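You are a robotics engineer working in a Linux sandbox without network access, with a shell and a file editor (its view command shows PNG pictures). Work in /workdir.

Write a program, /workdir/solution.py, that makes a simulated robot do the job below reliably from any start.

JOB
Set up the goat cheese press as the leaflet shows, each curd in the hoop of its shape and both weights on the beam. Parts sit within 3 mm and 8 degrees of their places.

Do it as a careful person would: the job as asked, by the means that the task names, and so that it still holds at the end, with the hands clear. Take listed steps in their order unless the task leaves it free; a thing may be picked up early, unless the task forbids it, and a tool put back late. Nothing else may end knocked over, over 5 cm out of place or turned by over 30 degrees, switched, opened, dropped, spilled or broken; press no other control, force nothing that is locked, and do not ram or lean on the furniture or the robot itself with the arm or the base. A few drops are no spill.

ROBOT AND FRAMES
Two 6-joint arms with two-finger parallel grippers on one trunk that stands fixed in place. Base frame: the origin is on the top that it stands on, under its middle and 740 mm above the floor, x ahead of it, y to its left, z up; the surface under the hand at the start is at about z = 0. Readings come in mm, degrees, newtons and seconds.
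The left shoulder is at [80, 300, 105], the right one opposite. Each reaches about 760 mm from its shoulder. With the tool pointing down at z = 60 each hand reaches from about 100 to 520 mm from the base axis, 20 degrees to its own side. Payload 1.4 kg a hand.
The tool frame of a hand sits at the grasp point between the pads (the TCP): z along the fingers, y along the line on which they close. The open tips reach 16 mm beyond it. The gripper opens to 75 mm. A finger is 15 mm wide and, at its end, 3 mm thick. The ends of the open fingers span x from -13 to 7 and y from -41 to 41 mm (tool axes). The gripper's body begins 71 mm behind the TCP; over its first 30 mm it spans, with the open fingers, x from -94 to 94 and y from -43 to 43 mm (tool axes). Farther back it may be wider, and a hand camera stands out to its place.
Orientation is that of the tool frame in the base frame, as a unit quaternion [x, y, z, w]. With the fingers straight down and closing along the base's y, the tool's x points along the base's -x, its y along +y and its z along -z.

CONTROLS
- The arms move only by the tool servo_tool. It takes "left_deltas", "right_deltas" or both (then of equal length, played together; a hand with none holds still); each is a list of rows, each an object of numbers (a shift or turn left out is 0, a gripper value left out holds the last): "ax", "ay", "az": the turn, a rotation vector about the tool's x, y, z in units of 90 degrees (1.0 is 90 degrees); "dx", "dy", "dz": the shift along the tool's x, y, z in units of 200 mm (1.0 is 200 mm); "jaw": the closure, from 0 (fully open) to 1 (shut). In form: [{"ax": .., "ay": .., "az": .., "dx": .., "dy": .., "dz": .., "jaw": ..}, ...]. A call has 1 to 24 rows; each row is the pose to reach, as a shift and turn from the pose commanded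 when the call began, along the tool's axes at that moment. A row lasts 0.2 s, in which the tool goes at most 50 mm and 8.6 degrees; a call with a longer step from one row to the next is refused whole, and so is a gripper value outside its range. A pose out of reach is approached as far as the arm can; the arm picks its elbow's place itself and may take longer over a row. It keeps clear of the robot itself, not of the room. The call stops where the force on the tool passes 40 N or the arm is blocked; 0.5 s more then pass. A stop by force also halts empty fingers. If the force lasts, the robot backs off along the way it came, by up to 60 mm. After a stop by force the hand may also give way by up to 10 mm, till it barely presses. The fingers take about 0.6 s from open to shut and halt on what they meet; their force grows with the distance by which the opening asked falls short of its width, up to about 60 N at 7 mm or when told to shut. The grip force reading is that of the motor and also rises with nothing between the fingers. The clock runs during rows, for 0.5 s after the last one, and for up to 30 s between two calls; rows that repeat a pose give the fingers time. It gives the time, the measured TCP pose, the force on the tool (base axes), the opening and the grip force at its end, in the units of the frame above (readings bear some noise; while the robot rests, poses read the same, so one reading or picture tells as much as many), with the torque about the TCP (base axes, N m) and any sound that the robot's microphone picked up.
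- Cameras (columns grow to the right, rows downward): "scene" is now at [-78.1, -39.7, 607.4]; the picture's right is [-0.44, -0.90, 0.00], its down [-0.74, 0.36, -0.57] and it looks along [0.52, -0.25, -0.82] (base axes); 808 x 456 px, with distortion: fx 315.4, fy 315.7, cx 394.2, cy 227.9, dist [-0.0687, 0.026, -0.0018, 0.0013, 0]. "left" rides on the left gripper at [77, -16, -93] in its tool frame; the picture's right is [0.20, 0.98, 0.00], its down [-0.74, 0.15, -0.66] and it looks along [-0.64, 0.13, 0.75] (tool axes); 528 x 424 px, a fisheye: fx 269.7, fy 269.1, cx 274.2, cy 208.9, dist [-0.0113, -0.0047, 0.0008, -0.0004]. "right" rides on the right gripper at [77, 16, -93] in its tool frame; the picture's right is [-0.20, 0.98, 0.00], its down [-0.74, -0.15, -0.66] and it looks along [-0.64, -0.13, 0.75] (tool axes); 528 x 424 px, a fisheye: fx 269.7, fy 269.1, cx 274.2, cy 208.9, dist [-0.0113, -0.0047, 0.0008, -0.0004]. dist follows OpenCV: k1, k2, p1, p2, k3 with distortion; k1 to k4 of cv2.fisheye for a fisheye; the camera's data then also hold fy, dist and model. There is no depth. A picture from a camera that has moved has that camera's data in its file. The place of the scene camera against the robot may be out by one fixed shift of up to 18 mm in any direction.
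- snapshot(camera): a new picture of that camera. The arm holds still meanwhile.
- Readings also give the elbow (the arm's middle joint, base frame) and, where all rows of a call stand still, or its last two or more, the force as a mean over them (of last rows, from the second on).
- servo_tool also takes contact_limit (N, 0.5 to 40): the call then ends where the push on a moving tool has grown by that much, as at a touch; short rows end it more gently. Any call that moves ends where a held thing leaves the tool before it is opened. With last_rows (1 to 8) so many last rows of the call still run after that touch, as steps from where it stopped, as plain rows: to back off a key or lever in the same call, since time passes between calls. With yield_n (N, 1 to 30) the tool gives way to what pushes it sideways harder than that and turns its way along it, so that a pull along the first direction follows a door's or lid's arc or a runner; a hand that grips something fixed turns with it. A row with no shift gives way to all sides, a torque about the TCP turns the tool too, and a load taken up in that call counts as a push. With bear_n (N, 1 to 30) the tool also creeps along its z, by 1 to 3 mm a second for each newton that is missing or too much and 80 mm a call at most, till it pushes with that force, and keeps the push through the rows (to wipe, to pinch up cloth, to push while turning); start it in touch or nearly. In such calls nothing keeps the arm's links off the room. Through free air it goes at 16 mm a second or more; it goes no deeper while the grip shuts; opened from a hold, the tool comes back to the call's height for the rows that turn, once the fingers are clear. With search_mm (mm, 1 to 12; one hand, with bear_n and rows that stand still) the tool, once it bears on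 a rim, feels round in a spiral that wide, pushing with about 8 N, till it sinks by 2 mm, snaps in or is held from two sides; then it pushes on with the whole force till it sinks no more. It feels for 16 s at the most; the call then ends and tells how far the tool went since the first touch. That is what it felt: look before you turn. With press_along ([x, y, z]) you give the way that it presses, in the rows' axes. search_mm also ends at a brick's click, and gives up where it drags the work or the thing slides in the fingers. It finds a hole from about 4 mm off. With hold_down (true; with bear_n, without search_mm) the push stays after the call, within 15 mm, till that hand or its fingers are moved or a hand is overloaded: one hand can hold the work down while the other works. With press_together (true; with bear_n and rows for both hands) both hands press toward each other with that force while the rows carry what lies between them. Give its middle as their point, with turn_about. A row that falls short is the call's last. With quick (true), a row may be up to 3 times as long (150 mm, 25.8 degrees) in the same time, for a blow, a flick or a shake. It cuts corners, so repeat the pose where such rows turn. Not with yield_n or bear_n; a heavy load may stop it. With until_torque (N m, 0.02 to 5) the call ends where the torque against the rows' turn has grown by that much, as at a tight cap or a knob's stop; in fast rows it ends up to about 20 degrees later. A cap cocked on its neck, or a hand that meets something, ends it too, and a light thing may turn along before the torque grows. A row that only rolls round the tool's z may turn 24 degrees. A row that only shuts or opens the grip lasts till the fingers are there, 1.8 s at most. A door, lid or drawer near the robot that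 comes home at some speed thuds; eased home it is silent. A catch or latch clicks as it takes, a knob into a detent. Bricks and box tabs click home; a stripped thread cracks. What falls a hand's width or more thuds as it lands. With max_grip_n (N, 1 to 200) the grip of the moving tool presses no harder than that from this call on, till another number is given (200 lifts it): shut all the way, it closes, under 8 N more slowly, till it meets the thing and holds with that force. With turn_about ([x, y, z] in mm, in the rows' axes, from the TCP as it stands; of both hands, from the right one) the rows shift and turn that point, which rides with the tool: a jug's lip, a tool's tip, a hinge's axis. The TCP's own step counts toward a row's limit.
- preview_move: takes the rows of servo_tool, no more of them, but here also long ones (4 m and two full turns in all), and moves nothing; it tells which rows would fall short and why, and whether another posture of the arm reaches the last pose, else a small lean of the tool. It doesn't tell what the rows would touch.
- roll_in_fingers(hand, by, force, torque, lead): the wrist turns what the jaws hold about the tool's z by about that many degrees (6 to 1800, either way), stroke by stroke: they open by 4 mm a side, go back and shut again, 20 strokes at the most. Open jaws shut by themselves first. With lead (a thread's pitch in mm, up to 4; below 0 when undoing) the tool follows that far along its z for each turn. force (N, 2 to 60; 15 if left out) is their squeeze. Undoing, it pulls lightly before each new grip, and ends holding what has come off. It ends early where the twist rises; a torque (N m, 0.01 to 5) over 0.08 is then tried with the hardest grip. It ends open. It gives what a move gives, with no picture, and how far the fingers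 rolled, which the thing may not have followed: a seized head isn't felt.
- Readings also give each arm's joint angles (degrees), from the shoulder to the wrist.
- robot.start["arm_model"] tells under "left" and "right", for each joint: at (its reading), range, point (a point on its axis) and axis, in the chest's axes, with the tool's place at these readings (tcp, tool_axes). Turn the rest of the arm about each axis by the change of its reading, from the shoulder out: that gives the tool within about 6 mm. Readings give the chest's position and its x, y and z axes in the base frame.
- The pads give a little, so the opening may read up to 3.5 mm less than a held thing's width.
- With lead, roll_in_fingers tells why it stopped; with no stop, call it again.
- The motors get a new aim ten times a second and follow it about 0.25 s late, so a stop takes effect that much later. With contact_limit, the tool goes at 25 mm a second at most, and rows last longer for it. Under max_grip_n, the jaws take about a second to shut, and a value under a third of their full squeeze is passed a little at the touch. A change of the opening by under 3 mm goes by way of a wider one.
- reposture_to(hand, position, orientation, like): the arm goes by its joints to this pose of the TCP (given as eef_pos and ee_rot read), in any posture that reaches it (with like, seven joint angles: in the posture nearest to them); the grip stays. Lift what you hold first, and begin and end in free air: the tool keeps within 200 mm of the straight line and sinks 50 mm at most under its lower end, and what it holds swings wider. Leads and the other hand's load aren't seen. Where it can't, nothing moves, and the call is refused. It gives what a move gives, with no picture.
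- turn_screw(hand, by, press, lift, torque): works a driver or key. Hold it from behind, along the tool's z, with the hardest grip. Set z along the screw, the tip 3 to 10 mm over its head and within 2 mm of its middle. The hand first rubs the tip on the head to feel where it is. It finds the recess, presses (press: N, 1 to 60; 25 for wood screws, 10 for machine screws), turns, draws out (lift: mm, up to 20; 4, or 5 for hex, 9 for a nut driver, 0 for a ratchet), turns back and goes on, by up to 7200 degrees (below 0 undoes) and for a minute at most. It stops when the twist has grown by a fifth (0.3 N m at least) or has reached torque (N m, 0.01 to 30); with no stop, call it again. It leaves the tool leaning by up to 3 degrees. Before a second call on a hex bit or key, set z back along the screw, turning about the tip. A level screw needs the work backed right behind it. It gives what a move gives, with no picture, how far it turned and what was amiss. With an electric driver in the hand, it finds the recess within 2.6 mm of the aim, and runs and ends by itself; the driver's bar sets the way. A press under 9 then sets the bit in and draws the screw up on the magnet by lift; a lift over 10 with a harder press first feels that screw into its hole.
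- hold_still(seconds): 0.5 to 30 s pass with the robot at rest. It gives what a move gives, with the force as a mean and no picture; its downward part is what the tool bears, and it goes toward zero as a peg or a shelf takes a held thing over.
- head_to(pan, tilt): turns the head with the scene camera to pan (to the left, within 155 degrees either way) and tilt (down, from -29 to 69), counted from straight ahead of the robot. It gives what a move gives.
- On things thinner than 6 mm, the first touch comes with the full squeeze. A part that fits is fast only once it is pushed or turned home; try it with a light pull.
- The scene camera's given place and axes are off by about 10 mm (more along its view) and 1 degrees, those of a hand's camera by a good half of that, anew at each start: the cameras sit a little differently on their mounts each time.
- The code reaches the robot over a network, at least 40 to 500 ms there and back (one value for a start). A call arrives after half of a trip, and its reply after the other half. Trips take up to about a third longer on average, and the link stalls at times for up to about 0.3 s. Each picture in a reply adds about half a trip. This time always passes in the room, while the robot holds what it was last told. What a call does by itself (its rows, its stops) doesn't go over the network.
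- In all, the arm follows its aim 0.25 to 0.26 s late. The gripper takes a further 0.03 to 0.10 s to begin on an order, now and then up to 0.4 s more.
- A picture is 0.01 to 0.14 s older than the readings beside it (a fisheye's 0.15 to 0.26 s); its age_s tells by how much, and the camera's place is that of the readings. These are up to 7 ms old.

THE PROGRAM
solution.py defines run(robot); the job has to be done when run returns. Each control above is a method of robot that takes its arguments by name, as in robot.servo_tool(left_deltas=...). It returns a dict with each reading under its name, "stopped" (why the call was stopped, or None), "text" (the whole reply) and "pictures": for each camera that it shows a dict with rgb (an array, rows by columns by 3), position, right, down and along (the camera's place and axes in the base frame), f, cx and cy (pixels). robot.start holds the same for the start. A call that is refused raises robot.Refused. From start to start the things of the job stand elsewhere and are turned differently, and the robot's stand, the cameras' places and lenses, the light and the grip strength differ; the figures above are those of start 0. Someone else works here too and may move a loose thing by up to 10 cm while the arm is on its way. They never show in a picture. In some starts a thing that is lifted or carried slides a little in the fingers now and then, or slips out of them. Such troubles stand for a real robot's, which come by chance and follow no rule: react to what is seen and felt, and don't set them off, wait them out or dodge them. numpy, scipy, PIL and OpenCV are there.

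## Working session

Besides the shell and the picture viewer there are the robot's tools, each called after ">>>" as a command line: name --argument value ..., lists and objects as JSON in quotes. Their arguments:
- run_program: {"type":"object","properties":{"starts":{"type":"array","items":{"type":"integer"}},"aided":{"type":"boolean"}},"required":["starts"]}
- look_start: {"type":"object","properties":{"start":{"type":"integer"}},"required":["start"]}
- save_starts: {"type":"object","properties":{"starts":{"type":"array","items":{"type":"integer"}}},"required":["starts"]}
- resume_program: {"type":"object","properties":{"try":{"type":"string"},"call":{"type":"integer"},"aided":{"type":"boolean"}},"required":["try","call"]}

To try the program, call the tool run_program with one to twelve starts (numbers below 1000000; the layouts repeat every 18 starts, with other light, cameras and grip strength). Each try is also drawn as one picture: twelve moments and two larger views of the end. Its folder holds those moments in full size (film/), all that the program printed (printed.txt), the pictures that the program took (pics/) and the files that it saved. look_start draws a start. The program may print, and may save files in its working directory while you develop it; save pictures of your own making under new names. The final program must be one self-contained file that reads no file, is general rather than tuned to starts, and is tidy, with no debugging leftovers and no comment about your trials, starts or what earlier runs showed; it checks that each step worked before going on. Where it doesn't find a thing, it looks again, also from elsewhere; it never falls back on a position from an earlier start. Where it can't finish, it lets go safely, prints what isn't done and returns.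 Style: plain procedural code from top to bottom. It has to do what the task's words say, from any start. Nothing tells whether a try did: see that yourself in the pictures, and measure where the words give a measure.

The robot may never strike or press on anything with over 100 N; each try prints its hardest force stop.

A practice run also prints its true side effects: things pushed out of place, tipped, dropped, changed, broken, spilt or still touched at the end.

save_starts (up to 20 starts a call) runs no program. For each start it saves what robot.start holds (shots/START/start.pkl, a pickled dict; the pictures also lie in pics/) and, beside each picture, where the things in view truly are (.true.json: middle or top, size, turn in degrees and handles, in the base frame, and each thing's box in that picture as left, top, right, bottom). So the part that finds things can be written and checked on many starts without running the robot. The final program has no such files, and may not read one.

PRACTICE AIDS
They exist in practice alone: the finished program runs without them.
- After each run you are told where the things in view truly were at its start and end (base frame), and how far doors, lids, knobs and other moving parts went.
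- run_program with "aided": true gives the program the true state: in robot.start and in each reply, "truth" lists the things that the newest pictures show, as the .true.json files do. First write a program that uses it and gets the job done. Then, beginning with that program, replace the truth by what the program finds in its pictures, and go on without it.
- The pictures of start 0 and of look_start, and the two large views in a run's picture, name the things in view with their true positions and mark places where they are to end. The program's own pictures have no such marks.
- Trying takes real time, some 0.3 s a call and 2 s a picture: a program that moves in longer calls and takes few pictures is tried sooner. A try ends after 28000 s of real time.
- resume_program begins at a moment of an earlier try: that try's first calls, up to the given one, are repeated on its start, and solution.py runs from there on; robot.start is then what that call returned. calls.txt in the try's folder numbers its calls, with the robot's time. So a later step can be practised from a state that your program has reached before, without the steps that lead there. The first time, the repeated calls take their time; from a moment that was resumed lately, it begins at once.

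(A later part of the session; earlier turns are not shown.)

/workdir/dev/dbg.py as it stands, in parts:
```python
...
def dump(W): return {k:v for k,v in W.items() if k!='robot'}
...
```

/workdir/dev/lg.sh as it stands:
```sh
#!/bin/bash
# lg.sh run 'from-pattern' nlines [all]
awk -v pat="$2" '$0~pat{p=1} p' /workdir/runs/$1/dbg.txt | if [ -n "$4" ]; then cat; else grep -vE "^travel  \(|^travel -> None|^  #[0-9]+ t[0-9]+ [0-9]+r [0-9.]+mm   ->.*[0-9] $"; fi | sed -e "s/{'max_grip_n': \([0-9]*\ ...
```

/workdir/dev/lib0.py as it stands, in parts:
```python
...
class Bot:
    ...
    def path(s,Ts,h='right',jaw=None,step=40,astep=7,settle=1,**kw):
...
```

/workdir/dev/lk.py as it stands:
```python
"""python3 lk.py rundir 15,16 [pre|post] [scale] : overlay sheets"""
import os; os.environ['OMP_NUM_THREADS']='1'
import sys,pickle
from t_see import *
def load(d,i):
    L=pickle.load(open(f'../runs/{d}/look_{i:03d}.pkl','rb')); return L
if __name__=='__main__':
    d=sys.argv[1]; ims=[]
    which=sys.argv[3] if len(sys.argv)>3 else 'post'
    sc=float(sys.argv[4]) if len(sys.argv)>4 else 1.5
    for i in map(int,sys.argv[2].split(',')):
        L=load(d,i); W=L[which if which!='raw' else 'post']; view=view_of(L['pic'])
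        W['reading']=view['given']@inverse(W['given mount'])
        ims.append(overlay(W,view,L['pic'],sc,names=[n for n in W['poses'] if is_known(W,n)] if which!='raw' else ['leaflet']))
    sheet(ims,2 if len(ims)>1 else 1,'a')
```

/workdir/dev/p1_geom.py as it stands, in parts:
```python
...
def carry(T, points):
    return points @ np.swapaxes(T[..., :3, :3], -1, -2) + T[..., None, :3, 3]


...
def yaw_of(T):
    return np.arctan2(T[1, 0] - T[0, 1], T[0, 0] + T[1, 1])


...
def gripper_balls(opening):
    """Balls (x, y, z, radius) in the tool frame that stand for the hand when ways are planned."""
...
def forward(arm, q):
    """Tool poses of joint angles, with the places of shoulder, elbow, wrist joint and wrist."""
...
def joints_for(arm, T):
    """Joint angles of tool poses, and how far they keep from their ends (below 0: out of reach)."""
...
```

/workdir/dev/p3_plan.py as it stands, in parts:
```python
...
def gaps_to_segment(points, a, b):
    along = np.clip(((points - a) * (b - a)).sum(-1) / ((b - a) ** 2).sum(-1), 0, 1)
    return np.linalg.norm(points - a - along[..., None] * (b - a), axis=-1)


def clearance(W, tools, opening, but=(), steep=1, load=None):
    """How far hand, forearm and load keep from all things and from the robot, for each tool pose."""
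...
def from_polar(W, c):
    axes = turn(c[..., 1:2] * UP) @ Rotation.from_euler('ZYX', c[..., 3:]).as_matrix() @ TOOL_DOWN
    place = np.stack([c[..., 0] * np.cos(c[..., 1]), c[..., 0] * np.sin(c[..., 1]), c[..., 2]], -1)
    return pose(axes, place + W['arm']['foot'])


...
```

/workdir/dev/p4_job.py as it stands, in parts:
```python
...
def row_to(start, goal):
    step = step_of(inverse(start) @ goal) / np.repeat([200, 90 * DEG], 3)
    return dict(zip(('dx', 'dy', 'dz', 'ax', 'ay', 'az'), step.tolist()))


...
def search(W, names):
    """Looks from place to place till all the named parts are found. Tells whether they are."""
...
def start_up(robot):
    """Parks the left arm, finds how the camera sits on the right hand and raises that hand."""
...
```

```bash
cd /workdir; grep -n -i "reach" runs/008_start0/dbg.txt | cut -c1-700 | head -4; echo; dev/lg.sh 008_start0 'L1 ' 60; cat runs/008_start0/calls.txt | sed -n 1,6p | cut -c1-200
```

```text
159:  #101 t189 23r 146.7mm   -> [250.1 -209.8 74.2] F [0.9 -0.1 1.1] op 55.5 20.1  right hand out of reach, approached as far as the arm can: row 21 (row 21: the arm would meet the robot's body; short by 5.0 mm and 0.0 degrees)
163:  #103 t190 4r 26.0mm   -> [250.3 -209.9 73.0] F [0.5 -1.6 0.1] op 55.5 20.6  right hand out of reach, approached as far as the arm can: row 1 (row 1: the arm would meet the robot's body; short by 6.0 mm and 0.0 degrees)
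166:  #105 t191 4r 24.5mm   -> [250.3 -209.9 73.0] F [0.3 -0.9 1.7] op 55.5 20.6  right hand out of reach, approached as far as the arm can: row 1 (row 1: the arm would meet the robot's body; short by 8.0 mm and 0.0 degrees)
169:  #107 t192 4r 24.4mm   -> [250.3 -209.9 72.9] F [0.4 -1.1 0.6] op 55.5 20.7  right hand out of reach, approached as far as the arm can: row 1 (row 1: the arm would meet the robot's body; short by 8.0 mm and 0.0 degrees)

 L1  new lea,bea,sw,sh,tra,sp,fw  tool [364.7 -296.1 219.9]
 L2 tra86/9 fw98/2 sw86/3 lea100/21 bea100/2 sp99/14 new oh,rf  tool [281.7 -118.1 206.4]
 L3 tra86/2 rf99/1 bea99/1 oh85/5 sw98/2 fw97/1 lea100/5 sp100/3 new bas,rp,sf  tool [156.2 -114.5 191.5]
 L4 tra81/3 oh90/4 bas90/4 sf100/4 rf99/2 sw88/3 lea100/7 sp100/2 rp100/0 bea100/0   tool [247.6 -229.9 196.4]
 L5 bea98/4 bas95/4 sh84/5 new boa,sc,rc  tool [245.5 -366.7 194.6]
 L6 bea98/1 boa71/9 bas89/1 rc90/3 sc88/0 sh72/4 new op,oc,rh,of  tool [156.7 -485.7 194.4]
put_in_place tray (call 16, real 104s)
pick_up tray (call 16, real 104s)
  #17 t56 2r 0.0mm 0.76 g200 -> [147.7 -463.2 192.2] F [-0.2 1.1 0.2] op 18.4 0.0 
 L7 tra74/8 rp100/3 bas81/0 sp100/1 oh73/2   tool [414.8 -129.3 63.3]
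  #22 t68 5r 32.2mm  cl -> [404.0 -122.4 26.9] F [0.0 -0.2 0.6] op 18.4 0.1 
 L8 tra86/1 rp100/1 sp100/1 bas85/1   tool [414.6 -128.2 26.4]
  #27 t72 2r 0.0mm 1.0 g200 -> [402.7 -122.8 22.2] F [2.2 1.0 0.0] op 2.2 59.7 
 L9 tra88/2 rp100/2 sp100/2 bas82/1   tool [412.6 -128.9 33.7]
    tra vs seat [198.4 169.0 -9.8] [0.8 6.0] inhand [-0.2 -48.5 21.1]  | truth z [12.0, 28.0] tilt 1 err [-2.5 4.0 0.2 -0.0]
pick_up -> True
set_in_seat tray (call 29, real 130s)
 L10 tra90/0 bea100/1 sw100/1   tool [212.4 -293.2 62.0]
    tra vs seat [-1.5 -0.1 18.5] [0.9 0.1] inhand [-0.4 -48.5 21.5] [-0.3 -0.0 -0.1] | truth z [38.0, 56.0] tilt 1 err [0.5 -0.1 1.5 0.1]
 L11 tra87/0 bea100/1 sw98/1   tool [212.6 -292.3 53.2]
    tra vs seat [-0.9 0.6 10.2] [0.4 0.1] inhand [-0.4 -48.6 21.6] [-0.3 -0.0 -0.1] | truth z [31.0, 47.0] tilt 0 err [1.1 -0.4 1.2 0.1]
 L12 tra88/0 bea100/1 sw96/1   tool [213.1 -292.6 53.8]
    tra vs seat [-0.4 0.3 10.8] [0.1 -0.1] inhand [-0.4 -48.7 21.6] [-0.3 -0.0 -0.1] | truth z [32.0, 48.0] tilt 0 err [0.6 0.3 0.8 -0.1]
  #41 t92 4r 11.5mm  cl -> [199.4 -282.9 42.4] F [-1.9 -1.3 5.6] op 2.2 60.0 
 L13 tra85/2 bea100/0 sw100/0   tool [213.3 -292.9 43.5]
    tra vs seat [-0.2 0.1 0.3] [0.3 0.2] inhand [-0.4 -48.7 21.5] [-0.3 -0.0 -0.1] | truth z [22.0, 37.0] tilt 0 err [0.8 0.2 0.3 0.2]
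  #43 t94 2r 0.0mm 0.877 g200 -> [199.3 -283.3 41.8] F [0.7 -0.1 1.3] op 8.7 0.0 
set_in_seat -> True
 L14 tra77/8 fw98/3 bas98/13 sp100/0   tool [243.1 -265.4 87.5]
    tra vs seat [-1.1 -1.4 0.9] [0.3 -0.1] | truth z [22.0, 37.0] tilt 0 err [-0.1 -1.4 0.9 -0.1]
SEATED? tray est True [1.8 0.9 0.3 -0.1] true True [0.1 -1.0 0.0 0.0 0.0]
put_in_place -> True
put_in_place square plate (call 46, real 172s)
pick_up square plate (call 46, real 172s)
  #47 t101 2r 0.0mm 0.115 g200 -> [233.0 -260.7 87.7] F [-0.5 0.2 -0.3] op 66.6 0.0 
 L15 rf88/2 sw88/3 bea98/1 sp100/4 bas85/2 fw97/2 tra84/3   tool [337.6 -84.3 59.6]
  #52 t114 5r 37.6mm  cl -> [349.5 -74.2 21.4] F [0.1 0.3 0.9] op 66.6 0.1 
 L16 bea97/2 rf81/1 sp94/2 sw89/2 fw95/2 bas71/2 tra82/1   tool [354.9 -82.3 24.4]
  #57 t119 2r 0.0mm 1.0 g25 -> [352.1 -72.4 18.3] F [-0.3 0.8 0.1] op 51.1 20.9 
 L17 rf87/6 bea98/1 sw86/2 fw91/2 sp84/1 bas70/1 tra85/0   tool [349.5 -83.1 33.9]
    sp vs seat [96.9 291.5 -13.1] [0.1 10.4] inhand [6.8 -0.1 20.5]  | truth z [13.0, 28.0] tilt 0 err [-4.5 2.0 0.2 -0.7]
pick_up -> True
set_in_seat square plate (call 59, real 195s)
 L18 tra!64/2 bea98/2 sh78/7 sc85/1 sp93/1 op91/0 boa78/2   tool [255.9 -371.5 62.0]
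    sp vs seat [-1.1 -1.8 14.8] [0.5 0.4] inhand [6.7 -0.3 20.8] [0.0 -0.4 -0.3] | truth z [41.0, 56.0] tilt 1 err [2.3 -1.3 -0.9 -0.7]
 L19 tra!64/1 bea99/1 sh89/5 sc86/1 sp87/0 op95/0 boa100/1   tool [256.2 -370.7 53.6]
    sp vs seat [-0.7 -0.7 6.4] [0.2 -0.2] inhand [6.7 -0.3 20.8] [-0.0 -0.4 -0.2] | truth z [32.0, 48.0] tilt 1 err [1.6 -2.3 -0.3 -0.3]
 L20 tra69/1 bea99/1 sh86/4 sc84/0 sp82/0 op95/0 boa96/2   tool [256.8 -370.7 54.1]
    sp vs seat [0.0 -0.8 7.0] [0.2 -0.1] inhand [6.7 -0.3 20.8] [-0.0 -0.4 -0.3] | truth z [33.0, 49.0] tilt 1 err [1.4 -2.5 -0.7 -0.2]
 L21 tra!65/0 bea99/1 sh82/3 sc87/0 sp85/0 op93/0 boa100/1   tool [256.6 -370.5 54.5]
    sp vs seat [-0.2 -0.6 7.3] [0.1 -0.1] inhand [6.7 -0.3 20.8] [-0.0 -0.4 -0.2] | truth z [33.0, 49.0] tilt 1 err [2.2 -2.3 -0.4 -1.1]
 L22 tra69/1 bea99/3 sh80/4 sc88/1 sp83/0 op93/0   tool [255.7 -370.4 53.6]
    sp vs seat [-1.1 -0.5 6.4] [0.1 -0.1] inhand [6.7 -0.3 20.8] [-0.0 -0.4 -0.2] | truth z [32.0, 48.0] tilt 1 err [1.2 -2.2 -0.3 -0.1]
  #81 t150 3r 8.1mm  cl -> [245.3 -356.3 45.7] F [1.2 1.2 7.1] op 51.1 20.7 
 L23 tra75/1 bea98/2 sh87/2 sc87/1 sp80/1 op95/0   tool [255.7 -370.4 47.9]
    sp vs seat [-1.0 -0.6 0.8] [0.3 -0.1] inhand [6.6 -0.3 20.8] [-0.0 -0.4 -0.2] | truth z [27.0, 43.0] tilt 1 err [1.3 -2.3 -0.9 -0.1]
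  #83 t151 2r 0.0mm 0.238 g200 -> [248.3 -357.1 46.2] F [-0.2 0.2 3.3] op 57.0 0.1 
set_in_seat -> True
 L24 tra71/9 rh88/1 bas92/10 sc87/2 rc89/0 sp!62/27 boa91/0 op95/1   tool [287.9 -387.0 91.1]
    sp vs seat [-1.2 -0.7 0.1] [0.0 -0.1] | truth z [26.0, 41.0] tilt 0 err [-0.6 -2.1 -0.6 -1.1]
1 1.9 s servo_tool
2 3.9 s servo_tool
3 4.0 s snapshot
4 5.5 s servo_tool
5 5.6 s snapshot
6 21.7 s servo_tool
```

```bash
cd /workdir; cat > /tmp/q.py <<'E'
import sys; sys.path.insert(0,'/workdir/dev')
import os; os.chdir('/workdir/dev')
from lk import *
for d in ['008_start0']:
  for i in range(1,14):
    L=load(d,i); 
    b=[t for t in L['truth'] if t['name']=='cheese press base']
    print(i,b[0]['centre'] if b else None,b[0]['yaw'] if b else None, L['post']['poses'].get('base',np.eye(4))[:3,3].round(1), L['post']['missing'])
for i in range(1,11):
    L=load('008_start3',i); print(i,L['post']['tray votes'], yaw_of(L['post']['poses']['tray'])/DEG if 'tray' in L['post']['poses'] else None)
print(L['truth'][0])
E
python3 /tmp/q.py
```

```text
1 [251.0, -281.0, 76.0] -95.0 [0. 0. 0.] set()
2 [251.0, -281.0, 76.0] -95.0 [0. 0. 0.] set()
3 [251.0, -281.0, 76.0] -95.0 [ 259.3 -294.2    0. ] set()
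4 [251.0, -281.0, 76.0] -95.0 [ 262.2 -292.6   -0. ] set()
5 [251.0, -281.0, 76.0] -95.0 [ 261.9 -294.4   -0. ] set()
6 [251.0, -281.0, 76.0] -95.0 [ 2.621e+02 -2.959e+02 -1.000e-01] set()
7 [251.0, -281.0, 76.0] -95.0 [ 2.624e+02 -2.968e+02 -1.000e-01] set()
8 [251.0, -281.0, 76.0] -95.0 [ 2.626e+02 -2.963e+02 -1.000e-01] set()
9 [251.0, -281.0, 76.0] -95.0 [ 2.624e+02 -2.962e+02 -1.000e-01] set()
10 [251.0, -281.0, 76.0] -95.0 [ 2.623e+02 -2.961e+02 -1.000e-01] set()
11 [251.0, -281.0, 76.0] -95.0 [ 2.623e+02 -2.961e+02 -1.000e-01] set()
12 [251.0, -281.0, 76.0] -95.0 [ 2.622e+02 -2.961e+02 -1.000e-01] set()
13 [251.0, -281.0, 76.0] -95.0 [ 2.622e+02 -2.961e+02 -1.000e-01] set()
1 8.873705835787948e-05 87.48680159761896
2 0.012128555918211603 85.70246354203113
3 0.061324269163517964 85.45046050317151
4 0.04889455940851406 85.41479603846402
5 0.04889455940851406 85.43707645700216
6 0.04889455940851406 85.70721636331069
7 0.04889455940851406 85.66469826743891
8 0.04889455940851406 85.72466411446422
9 0.042733576272491414 -94.23516563662227
10 0.042733576272491414 8.635727838760198
{'name': 'cheese press base', 'centre': [308.0, -272.0, 76.0], 'size': [316.0, 120.0, 152.0], 'yaw': -92.0, 'tilt': 0, 'foot_top_z': [0.0, 152.0]}
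```

```bash
cd /workdir; cat > /tmp/q.py <<'E'
import sys; sys.path.insert(0,'/workdir/dev')
import os; os.chdir('/workdir/dev')
from lk import *
import json
for d in sorted(os.listdir('../runs')):
    if not os.path.exists(f'../runs/{d}/look_001.pkl'): continue
    st=int(d.split('start')[1]); n=len(glob.glob(f'../runs/{d}/look_*.pkl'))
    T0={}
    for f in glob.glob(f'../shots/{st}/pics/*.true.json'):
        j=json.load(open(f)); j=j if isinstance(j,list) else j.get('things',j)
        for t in j: T0.setdefault(t['name'],set()).add(tuple(t['centre']))
    seen={}
    for i in range(1,n+1):
        L=load(d,i)
        for t in L['truth']:
            nm=t['name']; c=np.array(t['centre'])
            if nm in T0 and nm not in seen and min(np.linalg.norm(c-np.array(x)) for x in T0[nm])>8 and t['foot_top_z'][0]<9 :
                seen[nm]=1; print(d,i,nm,list(T0[nm]),'->',t['centre'],t['tilt'],'held',L['post']['held'])
E
python3 /tmp/q.py; ls shots/0 shots/0/pics
```

```text
006_start0 2 iron weight [(459.0, 63.0, 16.0)] -> [528.0, -298.0, 16.0] 0 held None
006_start1 1 iron weight [(444.0, 95.0, 16.0)] -> [527.0, -440.0, 16.0] 0 held None
007_start0 2 iron weight [(459.0, 63.0, 16.0)] -> [528.0, -298.0, 16.0] 0 held None
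007_start1 1 iron weight [(444.0, 95.0, 16.0)] -> [527.0, -440.0, 16.0] 0 held None
007_start1 24 round drain plate [(257.0, -45.0, 8.0)] -> [263.0, -38.0, 14.0] 5 held round plate
007_start1 24 oval cheese hoop [(187.0, 33.0, 25.0)] -> [201.0, 41.0, 25.0] 0 held round plate
007_start2 8 whey tray [(455.0, -119.0, 8.0)] -> [455.0, -119.0, 17.0] 1 held tray
008_start0 1 cheese press base [(310.0, -290.0, 76.0)] -> [251.0, -281.0, 76.0] 0 held None
008_start0 2 iron weight [(459.0, 63.0, 16.0)] -> [528.0, -298.0, 16.0] 0 held None
008_start0 47 round drain plate [(244.0, -54.0, 8.0)] -> [137.0, -133.0, 8.0] 0 held None
008_start2 8 whey tray [(455.0, -119.0, 8.0)] -> [454.0, -119.0, 17.0] 1 held tray
008_start2 25 round drain plate [(159.0, -110.0, 8.0)] -> [168.0, -100.0, 8.0] 0 held None
008_start2 138 iron weight [(467.0, 111.0, 16.0), (560.0, -409.0, 16.0)] -> [552.0, -407.0, 23.0] 1 held first weight
008_start3 2 iron weight [(441.0, 96.0, 16.0)] -> [568.0, -449.0, 16.0] 0 held None
008_start3 10 whey tray [(456.0, -132.0, 8.0)] -> [462.0, -85.0, 23.0] 9 held tray
008_start3 10 square drain plate [(347.0, -53.0, 8.0)] -> [317.0, -70.0, 8.0] 0 held tray
008_start4 1 iron weight [(458.0, 93.0, 16.0)] -> [541.0, -432.0, 16.0] 0 held None
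008_start4 42 square cheese hoop [(340.0, -516.0, 25.0)] -> [248.0, -537.0, 25.0] 0 held None
shots/0:
pics
start.pkl

shots/0/pics:
000_left.json
000_left.png
000_left.true.json
000_right.json
000_right.png
000_right.true.json
000_scene.json
000_scene.png
000_scene.true.json
```

```bash
cd /workdir; cat > /tmp/q.py <<'E'
import sys; sys.path.insert(0,'/workdir/dev')
import os; os.chdir('/workdir/dev')
from lk import *
np.set_printoptions(precision=1,suppress=True,linewidth=150)
for i in (33,34,35,36,37):
    L=load('008_start0',i); W=L['post']; q,room=joints_for(W['arm'],W['reading']); T,pl=forward(W['arm'],q)
    print(i,W['held'],W['reading'][:3,3],'z',(W['reading'][:3,2]*100),'x',W['reading'][:3,0]*100,q/DEG,pl.ravel())
print(W['arm'])
E
python3 /tmp/q.py; grep -h -o "\->.*meet the robot[^;]*" runs/*/dbg.txt | cut -c1-30 | sort | uniq -c | sort -rn | head -20; grep -h -o "(row [0-9]*: [^;]*" runs/*/dbg.txt | sed 's/row [0-9]*//' | sort | uniq -c
```

```text
33 round plate [ 250.5 -209.6   71. ] z [ 40.9  35.9 -83.9] x [-67.2 -50.4 -54.3] [ 19.2 -34.1 143.7  39.4  78.2 -15.1] [  78.9 -293.6  104.7  -60.9 -342.4  323.3  176.1 -259.7  297.8  212.1 -247.2  234.4]
34 round plate [ 250.5 -209.6   70.9] z [ 40.9  35.9 -83.9] x [-67.2 -50.4 -54.3] [ 19.2 -34.1 143.7  39.4  78.2 -15.1] [  78.9 -293.6  104.7  -60.9 -342.4  323.3  176.1 -259.7  297.7  212.1 -247.1  234.3]
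35 round plate [ 250.5 -209.7   70.8] z [ 40.9  35.9 -83.9] x [-67.2 -50.4 -54.3] [ 19.2 -34.1 143.7  39.4  78.2 -15.1] [  78.9 -293.6  104.7  -60.9 -342.3  323.3  176.1 -259.8  297.7  212.1 -247.2  234.3]
36 round plate [ 250.4 -209.7   70.8] z [ 40.9  35.9 -83.9] x [-67.2 -50.4 -54.3] [ 19.2 -34.1 143.7  39.4  78.2 -15.1] [  78.9 -293.6  104.7  -61.  -342.3  323.3  176.1 -259.8  297.7  212.1 -247.2  234.3]
37 round plate [ 250.4 -209.7   70.8] z [ 40.9  35.9 -83.9] x [-67.2 -50.4 -54.3] [ 19.2 -34.1 143.7  39.4  78.2 -15.1] [  78.9 -293.6  104.7  -61.  -342.3  323.3  176.1 -259.8  297.7  212.1 -247.2  234.2]
{'foot': array([  60. , -300.2,    0. ]), 'shoulder': (np.float64(20.000232182190565), np.float64(104.7)), 'upper': np.float64(264.01443142373864), 'fore': np.float64(252.31827123694393), 'crook': np.float64(-0.24023304154560332), 'tool': array([ 44. ,   0. , 166.3]), 'link': np.float64(74.01195025817691), 'ranges': array([[-2.6,  3. ],
       [-1.5,  2.1],
       [ 0. ,  3.1],
       [-1.5,  1.5],
       [ 0. ,  3.1],
       [-2.1,  2.1]])}
      3 -> [253.4 -205.8 50.3] F [-6.7
      3 -> [253.4 -205.7 50.3] F [-5.9
      3 -> [253.4 -205.6 50.2] F [-5.4
      3 -> [251.1 -211.6 70.3] F [-0.2
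      2 -> [253.4 -205.8 50.3] F [-6.5
      2 -> [253.4 -205.8 50.3] F [-5.8
      2 -> [253.4 -205.8 50.3] F [-5.7
      2 -> [253.4 -205.7 50.3] F [-5.7
      2 -> [253.4 -205.6 50.3] F [-5.1
      2 -> [251.1 -211.6 70.3] F [0.3 
      2 -> [251.0 -210.3 69.5] F [0.2 
      2 -> [251.0 -210.3 69.5] F [-0.7
      2 -> [251.0 -210.3 69.5] F [-0.2
      2 -> [250.6 -209.7 70.4] F [-0.3
      1 -> [254.8 -207.3 50.9] F [-2.6
      1 -> [254.8 -207.3 50.8] F [-1.7
      1 -> [253.4 -205.9 50.3] F [-8.0
      1 -> [253.4 -205.8 50.3] F [-7.4
      1 -> [253.4 -205.8 50.3] F [-7.1
      1 -> [253.4 -205.8 50.3] F [-7.0
      3 (: joint 4 at its end (1 is at the shoulder)
      2 (: joint 6 at its end (1 is at the shoulder)
    138 (: the arm would meet the robot's body
```

View /workdir/runs/008_start0/film.png

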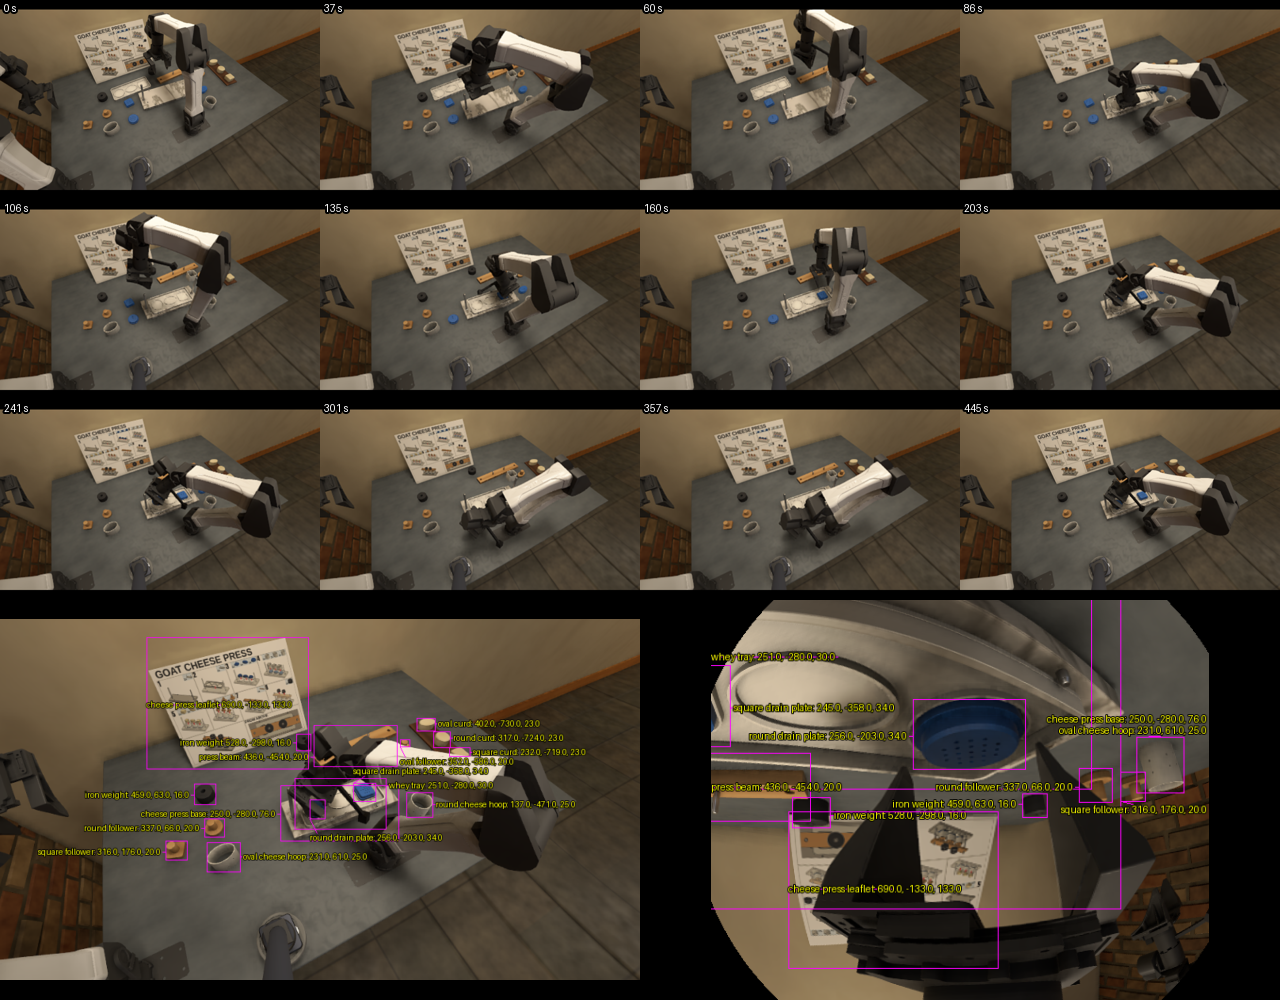

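```bash
cd /workdir; cp solution.py dev/stub_cheat.py; cat > solution.py <<'E'
import os; os.environ['OMP_NUM_THREADS']='1'; os.environ['OPENBLAS_NUM_THREADS']='1'
import sys; sys.path.insert(0,'/workdir/dev')
import pickle,time
from p4_job import *
def run(robot):
    W=start_up(robot); rng=np.random.default_rng(1); out=[]; t0=time.time()
    while len(out)<500 and time.time()-t0<400:
        c=np.array([rng.uniform(90,290),rng.uniform(-80,80)*DEG,rng.uniform(10,200),rng.uniform(-120,120)*DEG,rng.uniform(-50,20)*DEG,0])
        T=from_polar(W,c[None])[0]; q,room=joints_for(W['arm'],T)
        if room<2*DEG: continue
        g=clearance({**W,'poses':{}},T[None],50)[0]
        if g>60 or g<-5: continue
        q0=joints_for(W['arm'],W['reading'])[0]
        Ts=forward(W['arm'],np.linspace(q0,q,9)[1:])[0]
        try: r=robot.preview_move(right_deltas=[row_to(W['reading'],x) for x in Ts])
        except robot.Refused as e: print(e); continue
        out.append((T,Ts,g,r['text']))
        if len(out)<6: print(r['text'][:600],list(r))
    pickle.dump((W['arm'],out),open('prev.pkl','wb')); print(len(out),time.time()-t0)
E
```

```text
(no output)
```

>>> run_program --starts '[0]' --aided true

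```text
start 0: the program ran to its end; ended at 47 s after 503 calls; force stops 0; side effects: none; picture: runs/009_start0/film.png
truly, at the start (base frame, mm): cheese press base middle [310.0, -290.0, 76.0], turned -96.0 degrees; whey tray middle [452.0, -115.0, 8.0], turned -89.0 degrees; round drain plate middle [244.0, -54.0, 8.0], turned -67.0 degrees; round cheese hoop middle [137.0, -471.0, 25.0], turned -114.0 degrees; round curd middle [317.0, -724.0, 23.0], turned -87.0 degrees; round follower middle [337.0, 66.0, 20.0], turned -71.0 degrees; oval drain plate middle [239.0, -512.0, 8.0], turned -73.0 degrees; oval cheese hoop middle [231.0, 61.0, 25.0], turned -82.0 degrees; oval curd middle [402.0, -730.0, 23.0], turned -103.0 degrees; oval follower middle [352.0, -586.0, 20.0], turned -73.0 degrees; square drain plate middle [355.0, -68.0, 8.0], turned -84.0 degrees; square cheese hoop middle [357.0, -502.0, 25.0], turned -96.0 degrees; square curd middle [232.0, -719.0, 23.0], turned -90.0 degrees; square follower middle [316.0, 176.0, 20.0], turned -109.0 degrees; press beam middle [436.0, -454.0, 20.0], turned -87.0 degrees; iron weight middle [459.0, 63.0, 16.0], turned -102.0 degrees
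truly, at the end (base frame, mm): cheese press base middle [310.0, -290.0, 76.0], turned -96.0 degrees; whey tray middle [452.0, -115.0, 8.0], turned -89.0 degrees; round drain plate middle [244.0, -54.0, 8.0], turned -67.0 degrees; round cheese hoop middle [137.0, -471.0, 25.0], turned -114.0 degrees; round curd middle [317.0, -724.0, 23.0], turned -87.0 degrees; round follower middle [337.0, 66.0, 20.0], turned -71.0 degrees; oval drain plate middle [239.0, -512.0, 8.0], turned -73.0 degrees; oval cheese hoop middle [231.0, 61.0, 25.0], turned -82.0 degrees; oval curd middle [402.0, -730.0, 23.0], turned -103.0 degrees; oval follower middle [352.0, -586.0, 20.0], turned -73.0 degrees; square drain plate middle [355.0, -68.0, 8.0], turned -84.0 degrees; square cheese hoop middle [357.0, -502.0, 25.0], turned -96.0 degrees; square curd middle [232.0, -719.0, 23.0], turned -90.0 degrees; square follower middle [316.0, 176.0, 20.0], turned -109.0 degrees; press beam middle [436.0, -454.0, 20.0], turned -87.0 degrees; iron weight middle [459.0, 63.0, 16.0], turned -102.0 degrees
every row is in reach ['stopped', 'text', 'every row is in reach', 'truth', 'pictures']
every row is in reach ['stopped', 'text', 'every row is in reach', 'truth', 'pictures']
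every row is in reach ['stopped', 'text', 'every row is in reach', 'truth', 'pictures']
every row is in reach ['stopped', 'text', 'every row is in reach', 'truth', 'pictures']
every row is in reach ['stopped', 'text', 'every row is in reach', 'truth', 'pictures']
500 116.05122065544128
```

```bash
cd /workdir; cat > /tmp/q.py <<'E'
import sys; sys.path.insert(0,'/workdir/dev')
from p4_job import *
import pickle,re
np.set_printoptions(precision=1,suppress=True,linewidth=150)
arm,out=pickle.load(open('/workdir/runs/009_start0/prev.pkl','rb'))
bad=[o for o in out if 'every row' not in o[3]]
print(len(bad))
for o in bad[:4]: print(o[2],o[3][:500])
import collections
print(collections.Counter(re.sub(r'[\d.]+','',o[3])[:160] for o in bad).most_common(12))
for lo in range(-5,60,5):
    s=[o for o in out if lo<=o[2]<lo+5]; print(lo,len(s),sum('body' in o[3] for o in s))
E
python3 /tmp/q.py
```

```text
74
-1.260630795914345 right hand would fall short: row 8 (row 8: the arm would meet the robot's body; short by 32.0 mm and 9.0 degrees; no clear posture reaches the last pose from here; it does with the tool turned by [0.0, 29.0, -8.0] degrees about the base axes)
42.97386841950483 right hand would fall short: row 8 (row 8: the arm would meet the robot's body; short by 8.0 mm and 3.0 degrees; no clear posture reaches the last pose from here; it does with the tool turned by [-29.0, 8.0, 4.0] degrees about the base axes)
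18.906647657715382 right hand would fall short: row 8 (row 8: the arm would meet the robot's body; short by 6.0 mm and 3.0 degrees; no clear posture reaches the last pose from here)
15.252033297425875 right hand would fall short: row 8 (row 8: the arm would meet the robot's body; short by 8.0 mm and 2.0 degrees; no clear posture reaches the last pose from here; it does with the tool turned by [-7.0, 13.0, 4.0] degrees about the base axes)
[("right hand would fall short: row  (row : the arm would meet the robot's body; short by  mm and  degrees; no clear posture reaches the last pose from here; it do", 55), ("right hand would fall short: row  (row : the arm would meet the robot's body; short by  mm and  degrees; no clear posture reaches the last pose from here)", 17), ("right hand would fall short: row ,  (row : the arm would meet the robot's body; short by  mm and  degrees; no clear posture reaches the last pose from here)", 1), ("right hand would fall short: row ,  (row : the arm would meet the robot's body; short by  mm and  degrees; no clear posture reaches the last pose from here; it ", 1)]
-5 41 20
0 36 15
5 36 8
10 40 12
15 46 13
20 38 2
25 50 2
30 40 0
35 39 1
40 35 1
45 27 0
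50 41 0
55 31 0
```

```bash
cd /workdir; cat > /tmp/q.py <<'E'
import sys; sys.path.insert(0,'/workdir/dev')
from p4_job import *
import pickle,re
np.set_printoptions(precision=0,suppress=True,linewidth=170)
arm,out=pickle.load(open('/workdir/runs/009_start0/prev.pkl','rb'))
T=np.array([o[0] for o in out]); y=np.array(['body' in o[3] for o in out]); sh=np.array([float(re.search(r'short by ([\d.]+)',o[3]).group(1)) if 'body' in o[3] else 0 for o in out])
q=joints_for(arm,T)[0]; S,E,J,Wr=np.moveaxis(forward(arm,q)[1],1,0)
B=gripper_balls(75); n=len(B); H=carry(T,B[:,:3])
groups={'fing':np.arange(58),'body':np.arange(58,58+16+25),'motor':np.arange(n-9,n-5),'cam':np.array([n-5]),'camarm':np.arange(n-4,n)}
F={}
for g,ix in groups.items():
    h=H[:,ix]; r=B[ix,3]
    F[g+'-foot']=(gaps_to_segment(h,arm['foot'],arm['foot']+UP*60)-r).min(1)
    F[g+'-sh']=(np.linalg.norm(h-S[:,None],axis=2)-r).min(1)
    F[g+'-up']=(gaps_to_segment(h,S[:,None],E[:,None])-r).min(1)
    F[g+'-fore']=(gaps_to_segment(h,E[:,None],J[:,None])-r).min(1)
    F[g+'-pole']=(np.hypot(h[...,0],h[...,1])-r).min(1)
left=np.ones(len(y),bool)
for it in range(6):
    best=None
    for k,v in F.items():
        th=v[~y].min()-1e-6; c=(v[y&left]<th).sum()
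        if best is None or c>best[0]: best=(c,k,th)
    print(best); left&=~(F[best[1]]<best[2])
print((y&left).sum())
for i in np.flatnonzero(y&left): print(sh[i],T[i,:3,3],q[i]/DEG,{k:round(v[i]) for k,v in F.items() if v[i]<v[~y].min()+25})
print({k:round(v[~y].min()) for k,v in F.items()})
E
python3 /tmp/q.py
```

```text
(np.int64(35), 'fing-sh', np.float64(41.17966016771789))
(np.int64(12), 'cam-foot', np.float64(76.68383355150428))
(np.int64(4), 'cam-up', np.float64(34.037510547016886))
(np.int64(1), 'fing-foot', np.float64(60.80704277967786))
(np.int64(1), 'body-sh', np.float64(47.75503188640636))
(np.int64(1), 'body-fore', np.float64(114.70579236007833))
20
8.0 [  87. -152.   60.] [ 88. -26. 139.  66.  83. -76.] {'body-fore': 138, 'camarm-fore': 115}
6.0 [  89. -199.  113.] [ 77. -39. 132.  82.  78. -62.] {'fing-foot': 78, 'fing-sh': 46, 'fing-up': 46, 'fing-fore': 147, 'body-fore': 133, 'camarm-fore': 111}
8.0 [ 178. -257.   47.] [ 21. -36. 146.  63. 104.  61.] {'fing-foot': 74, 'fing-sh': 43, 'fing-up': 43, 'body-foot': 95, 'body-sh': 60, 'body-up': 60, 'body-fore': 136, 'motor-sh': 95, 'motor-up': 95, 'camarm-fore': 117}
6.0 [ 169. -341.   92.] [ -2. -38. 137.  81.  88. -90.] {'fing-foot': 78, 'fing-sh': 44, 'fing-up': 44, 'fing-fore': 149, 'body-sh': 72, 'body-up': 72, 'body-fore': 136, 'camarm-fore': 112}
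3.0 [ 161. -344.   78.] [ -7. -30. 137.  73.  91. -43.] {'fing-foot': 74, 'fing-sh': 46, 'fing-up': 46, 'body-sh': 69, 'body-up': 69, 'body-fore': 139, 'camarm-fore': 108}
9.0 [ 117. -194.   70.] [ 83. -20. 136.  71.  96. -38.] {'fing-foot': 83, 'fing-sh': 59, 'fing-up': 59, 'body-fore': 138, 'motor-pole': 74, 'camarm-fore': 107}
39.0 [ 105. -196.   40.] [ 78. -31. 146.  63.  87. -45.] {'fing-foot': 69, 'fing-sh': 43, 'fing-up': 43, 'body-foot': 90, 'body-sh': 57, 'body-up': 57, 'body-fore': 139, 'motor-foot': 133, 'motor-sh': 94, 'motor-up': 94, 'cam-foot': 91, 'cam-sh': 61, 'camarm-foot': 105, 'camarm-sh': 69, 'camarm-up': 67, 'camarm-fore': 112}
15.0 [ 202. -480.   15.] [-58. -31. 159.  15.  78. -15.] {'body-fore': 137, 'cam-foot': 84, 'camarm-foot': 105, 'camarm-fore': 112}
17.0 [  89. -444.   31.] [-73. -26. 145.  63. 110.  95.] {'fing-sh': 63, 'fing-up': 63, 'body-fore': 135, 'motor-fore': 43, 'camarm-fore': 119}
4.0 [ 181. -242.   52.] [ 47. -31. 144.  70. 121.  96.] {'fing-foot': 75, 'fing-sh': 46, 'fing-up': 46, 'fing-fore': 148, 'body-foot': 100, 'body-sh': 66, 'body-up': 66, 'body-fore': 128, 'motor-sh': 95, 'motor-up': 95, 'motor-fore': 33}
8.0 [ 103. -408.   85.] [-73. -37. 137.  77. 101.  77.] {'fing-foot': 76, 'fing-sh': 41, 'fing-up': 41, 'fing-fore': 152, 'body-sh': 70, 'body-up': 70, 'body-fore': 137, 'camarm-fore': 116}
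5.0 [ 186. -276.   24.] [ 38. -29. 150.  60.  96. -73.] {'fing-foot': 65, 'fing-sh': 43, 'fing-up': 43, 'body-foot': 89, 'body-sh': 60, 'body-up': 60, 'body-fore': 138, 'motor-foot': 114, 'motor-sh': 80, 'motor-up': 80, 'camarm-fore': 109}
41.0 [ 108. -523.   27.] [-89. -39. 162.  13.  70. -20.] {'fing-fore': 153, 'body-fore': 134, 'cam-foot': 85, 'camarm-foot': 102, 'camarm-fore': 112}
17.0 [ 116. -202.   67.] [ 86. -15. 136.  73.  99. -33.] {'fing-foot': 74, 'fing-sh': 56, 'fing-up': 56, 'body-fore': 138, 'motor-pole': 64, 'camarm-up': 77, 'camarm-fore': 105}
9.0 [ 161. -218.   13.] [ 54. -27. 151.  56.  87. -71.] {'fing-foot': 67, 'fing-sh': 49, 'fing-up': 49, 'body-foot': 91, 'body-sh': 64, 'body-up': 64, 'body-fore': 139, 'motor-foot': 120, 'motor-sh': 87, 'motor-up': 87, 'camarm-fore': 113}
30.0 [  95. -427.   34.] [-75. -31. 146.  65. 105.  89.] {'fing-foot': 73, 'fing-sh': 48, 'fing-up': 48, 'body-foot': 99, 'body-sh': 66, 'body-up': 66, 'body-fore': 136, 'motor-foot': 128, 'motor-sh': 89, 'motor-up': 89, 'camarm-fore': 118}
8.0 [ 121. -191.   94.] [ 15. -31. 140.  79.  72.  66.] {'fing-foot': 80, 'fing-sh': 43, 'fing-up': 43, 'fing-fore': 150, 'body-sh': 66, 'body-up': 66, 'body-fore': 133, 'motor-sh': 93, 'motor-up': 92, 'camarm-fore': 101}
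4.0 [ 126. -388.  108.] [-74. -36. 133.  83.  91.  72.] {'fing-foot': 76, 'fing-sh': 48, 'fing-up': 48, 'fing-fore': 146, 'body-fore': 133, 'camarm-fore': 110}
12.0 [  97. -434.   66.] [-98. -23. 138.  69.  84.  60.] {'fing-sh': 60, 'fing-up': 60, 'body-fore': 138, 'camarm-fore': 109}
15.0 [  93. -429.   61.] [-65. -30. 141.  68.  85. -71.] {'fing-foot': 84, 'fing-sh': 51, 'fing-up': 51, 'body-fore': 138, 'camarm-fore': 114}
{'fing-foot': 61, 'fing-sh': 41, 'fing-up': 41, 'fing-fore': 130, 'fing-pole': 51, 'body-foot': 76, 'body-sh': 48, 'body-up': 48, 'body-fore': 115, 'body-pole': 63, 'motor-foot': 109, 'motor-sh': 71, 'motor-up': 71, 'motor-fore': 19, 'motor-pole': 53, 'cam-foot': 77, 'cam-sh': 41, 'cam-up': 34, 'cam-fore': 100, 'cam-pole': 41, 'camarm-foot': 89, 'camarm-sh': 54, 'camarm-up': 53, 'camarm-fore': 94, 'camarm-pole': 69}
```

```bash
cd /workdir; cp dev/stub_cheat.py solution.py; dev/lg.sh 008_start2 'put_in_place round plate' 75 | cut -c1-150; cat dev/show.py
```

```text
put_in_place round plate (call 75, real 247s)
pick_up round plate (call 75, real 247s)
  #76 t172 2r 0.0mm 0.052 g200 -> [276.6 -387.9 98.1] F [0.9 0.8 -0.1] op 71.1 0.1 
 L23 tra84/3 oh79/4 sf99/2 bas98/1 rf88/1 lea!5/3 sw86/3 rp100/4 fw74/2   tool [133.5 -132.6 59.0]
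  #82 t191 6r 40.6mm  cl -> [149.4 -122.9 30.8] F [-1.5 -1.7 -0.9] op 71.1 0.0  right hand out of reach, approached as far as the arm can: row 4 (row 
 L24 tra78/2 sf97/2 rf87/2 bas97/4 rp100/8 lea!14/2 sw86/2 oh!67/2   tool [144.1 -122.0 32.4]
  #84 t193 3r 15.0mm   -> [149.5 -123.1 30.7] F [-0.8 -0.3 0.5] op 71.1 0.1  right hand out of reach, approached as far as the arm can: row 1 (row 1: 
  #85 t194 3r 15.0mm   -> [149.5 -123.1 30.7] F [-0.9 -0.3 -0.7] op 71.1 0.0  right hand out of reach, approached as far as the arm can: row 1 (row 1:
  #86 t195 3r 14.9mm   -> [149.5 -123.1 30.8] F [-0.6 -0.3 -0.7] op 71.1 0.2  right hand out of reach, approached as far as the arm can: row 1 (row 1:
  #87 t199 2r 0.0mm 1.0 g25 -> [149.9 -122.2 30.6] F [-1.0 -0.4 0.2] op 0.1 6.4 
  #88 t201 2r 0.0mm 0.052 g200 -> [149.9 -122.3 30.6] F [-0.5 0.1 -0.2] op 71.3 0.0 
pick_up -> False
pick_up round plate (call 89, real 280s)
 L25 tra84/1 sf98/4 oh75/2 bas98/1 rf88/1 lea!5/2 sw83/2 rp+21/10 fw71/1   tool [132.9 -134.1 57.5]
 L26 tra85/0 oh77/2 sf98/3 bas100/1 rf89/1 lea!4/4 sw82/2 rp100/3 fw83/0   tool [142.3 -124.0 55.0]
  #94 t210 6r 40.0mm  cl -> [158.3 -113.0 32.1] F [-1.0 -0.3 1.1] op 71.3 0.2  right hand out of reach, approached as far as the arm can: row 4 (row 4
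 L27 tra86/1 sf98/3 bas92/2 rf86/1 rp98/5 lea!15/2 oh74/1 sw86/1   tool [153.2 -111.7 34.0]
  #96 t212 3r 16.8mm   -> [158.3 -113.1 32.0] F [-1.3 -0.1 0.6] op 71.3 0.0  right hand out of reach, approached as far as the arm can: row 1 (row 1: 
  #97 t213 3r 16.9mm   -> [158.3 -113.1 32.0] F [-1.1 -1.3 0.6] op 71.3 0.1  right hand out of reach, approached as far as the arm can: row 1 (row 1: 
  #98 t214 3r 16.9mm   -> [158.2 -113.1 31.9] F [-1.0 -0.1 0.2] op 71.3 0.0  right hand out of reach, approached as far as the arm can: row 1 (row 1: 
  #99 t219 2r 0.0mm 1.0 g25 -> [158.5 -112.3 31.5] F [-0.2 0.3 -0.2] op 0.0 40.7 
  #100 t221 2r 0.0mm 0.052 g200 -> [158.5 -112.3 31.5] F [-0.8 0.0 0.6] op 70.9 0.1 
pick_up -> False
pick_up round plate (call 101, real 303s)
 L28 tra85/1 oh72/2 bas97/1 sf98/3 lea!13/4 sw88/3 rf86/1 rp100/2 fw76/1   tool [140.7 -122.0 56.9]
  #104 t228 6r 41.5mm  cl -> [160.5 -111.5 29.8] F [-0.7 -0.1 1.1] op 70.9 0.0  right hand out of reach, approached as far as the arm can: row 5 (row 
 L29 tra84/2 sf95/2 bas96/3 oh69/1 rp100/6 lea!13/2 sw86/1 rf85/1   tool [156.0 -110.2 31.9]
  #106 t230 3r 13.5mm   -> [160.7 -111.7 29.9] F [-0.9 0.3 1.2] op 70.9 0.0  right hand out of reach, approached as far as the arm can: row 1 (row 1: 
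  #107 t231 3r 13.5mm   -> [160.7 -111.7 29.9] F [0.0 1.2 0.7] op 70.9 0.0  right hand out of reach, approached as far as the arm can: row 1 (row 1: t
  #108 t232 3r 13.5mm   -> [160.7 -111.7 29.9] F [0.1 0.3 1.1] op 70.9 0.1  right hand out of reach, approached as far as the arm can: row 1 (row 1: t
  #109 t236 2r 0.0mm 1.0 g25 -> [160.2 -111.6 29.4] F [0.3 -0.3 0.9] op 0.1 10.4 
  #110 t238 2r 0.0mm 0.052 g200 -> [160.2 -111.6 29.4] F [0.5 0.8 0.2] op 71.6 0.2 
pick_up -> False
pick_up round plate (call 111, real 323s)
 L30 tra90/1 rf90/1 sf100/2 bas96/1 sw90/1 rp+14/7 lea!0/0 oh100/0   tool [150.3 -124.1 57.8]
 L31 tra91/1 sf99/2 rf89/1 bas100/1 sw88/1 rp100/2 oh78/2 lea!0/0   tool [165.4 -110.4 57.0]
  #116 t248 5r 38.1mm  cl -> [179.5 -96.6 22.0] F [-1.3 0.0 1.2] op 71.6 0.1 
 L32 rf86/1 sf85/2 tra88/1 sw83/1 bas98/2 rp98/5 lea!45/1   tool [175.3 -95.6 24.0]
  #120 t254 2r 0.0mm 1.0 g25 -> [181.5 -94.3 19.0] F [0.0 0.8 -0.2] op 55.9 26.6 
 L33 tra75/3 sf91/3 rf86/1 bas97/2 oh77/2 sw86/2 rp95/1   tool [173.3 -102.1 34.8]
    rp vs seat [-136.4 121.6 -11.1] [0.7 0.0] inhand [6.3 -0.2 19.9]  | truth z [14.0, 29.0] tilt 0 err [1.2 0.3 0.2 0.4]
pick_up -> True
set_in_seat round plate (call 122, real 344s)
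 L34 tra80/2 oh77/10 rf87/9 sw91/2 rp95/0 sf98/2 bas96/0 bea100/3   tool [308.5 -224.2 60.0]
    rp vs seat [-2.5 -0.1 13.9] [0.6 0.0] inhand [6.4 -0.2 20.1] [0.1 -0.3 -0.0] | truth z [39.0, 55.0] tilt 1 err [0.1 0.7 0.2 0.3]
 L35 tra82/2 oh88/3 sw79/1 rf85/1 rp91/0 sf100/2 bas97/1   tool [310.1 -224.4 54.6]
    rp vs seat [-0.9 -0.3 8.5] [0.3 0.0] inhand [6.4 -0.2 20.1] [0.1 -0.3 -0.0] | truth z [33.0, 50.0] tilt 1 err [-0.3 -0.5 0.8 0.3]
 L36 oh83/4 tra83/9 sw77/1 rf85/1 rp87/0 bas96/1 sf96/2   tool [311.6 -224.9 53.5]
    rp vs seat [0.5 -1.0 7.3] [0.2 0.0] inhand [6.4 -0.2 20.1] [0.1 -0.4 -0.0] | truth z [32.0, 49.0] tilt 1 err [0.1 -0.1 0.6 0.3]
 L37 oh82/9 tra78/2 sw80/4 rf86/6 rp91/0 bas95/1 sf94/2   tool [311.0 -224.0 53.7]
    rp vs seat [-0.1 -0.0 7.5] [0.1 0.0] inhand [6.4 -0.2 20.1] [0.1 -0.4 -0.0] | truth z [32.0, 49.0] tilt 1 err [-0.4 -0.1 0.8 0.3]
  #135 t277 3r 7.4mm  cl -> [315.7 -223.7 46.1] F [-3.6 0.7 4.2] op 55.9 26.0 
 L38 tra82/1 oh82/16 sw78/5 rf83/7 bas95/0 sf96/3 rp86/0   tool [310.7 -224.7 47.9]
    rp vs seat [-0.3 -0.7 1.8] [0.1 0.0] inhand [6.4 -0.2 20.1] [0.1 -0.3 -0.0] | truth z [26.0, 43.0] tilt 1 err [0.3 0.3 0.1 0.3]
  #137 t279 2r 0.0mm 0.174 g200 -> [314.5 -221.9 45.9] F [-0.7 0.6 1.6] op 61.6 0.0 
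set_in_seat -> True
 L39 tra76/11 bas93/12 bea100/20 rp92/5 rf100/4   tool [315.2 -178.1 122.8]
    rp vs seat [-2.0 1.8 0.1] [0.0 0.0] | truth z [25.0, 46.0] tilt 5 err [-0.9 0.7 -2.6 0.5]
SEATED? round plate est True [2.7 0.1 0.0 0.0] true False [-1.0 -1.0 -1.0 5.0 0.0]
pick_up round plate (call 140, real 390s)
  #141 t288 2r 0.0mm 0.052 g200 -> [319.1 -180.7 123.7] F [-0.4 0.3 -0.1] op 70.6 0.1 
 L40 tra82/7 bas92/15 rh92/2 op100/3 bea100/12 rp92/4   tool [323.5 -231.9 83.1]
    rp vs seat [-2.2 1.6 0.2] [0.1 0.0] | truth z [25.0, 46.0] tilt 5 err [-1.0 0.4 -2.5 0.5]
  #145 t301 5r 37.2mm  cl -> [317.1 -219.1 50.3] F [0.5 -1.1 1.2] op 70.6 0.1 
 L41 tra73/5 bas91/16 op100/6 rp90/3 rh85/1   tool [313.8 -223.4 47.3]
    rp vs seat [-2.3 1.6 0.4] [0.3 0.0] | truth z [25.0, 46.0] tilt 5 err [-1.0 0.4 -2.3 0.4]
  #150 t308 2r 0.0mm 1.0 g25 -> [317.7 -217.4 49.0] F [0.1 -0.2 0.5] op 65.2 21.2 
  #151 t309 2r 0.0mm 0.052 g200 -> [317.7 -217.4 49.0] F [0.0 0.3 1.6] op 70.7 0.1 
pick_up -> False
pick_up round plate (call 152, real 415s)
 L42 tra86/2 sf99/3 rf91/1 bas96/8 oh87/2 fw94/2 bea98/1 sw91/1 rp+61/10   tool [285.5 -244.8 83.1]
    rp vs seat [-1.1 3.0 2.2] [3.5 0.0] | truth z [25.0, 46.0] tilt 4 err [0.4 1.4 -0.5 0.4]
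  #157 t324 6r 43.7mm  cl -> [310.6 -223.0 48.9] F [0.4 -1.2 1.7] op 70.7 0.0 
 L43 tra72/1 sf90/4 rf86/1 bas87/9 rp88/2 fw88/2 sw88/1   tool [306.3 -225.3 51.5]
    rp vs seat [-1.1 3.2 2.5] [3.9 0.0] | truth z [25.0, 46.0] tilt 4 err [0.4 1.5 -0.3 0.4]
import pickle,cv2,numpy as np,sys
def bright(im,g=0.7):
    im=im/np.percentile(im,99.7); return (np.clip(im,0,1)**g*255).astype('uint8')
def sheet(ims,n,out,s=1):
    ims=[cv2.resize(i,None,fx=s,fy=s,interpolation=cv2.INTER_CUBIC) for i in ims]
    h=max(i.shape[0] for i in ims); w=max(i.shape[1] for i in ims)
    ims=[cv2.copyMakeBorder(i,0,h-i.shape[0],0,w-i.shape[1],0) for i in ims]
    while len(ims)%n: ims.append(ims[0]*0)
    cv2.imwrite('/workdir/v/'+out+'.png',np.vstack([np.hstack(ims[i:i+n]) for i in range(0,len(ims),n)])[...,::-1])
```

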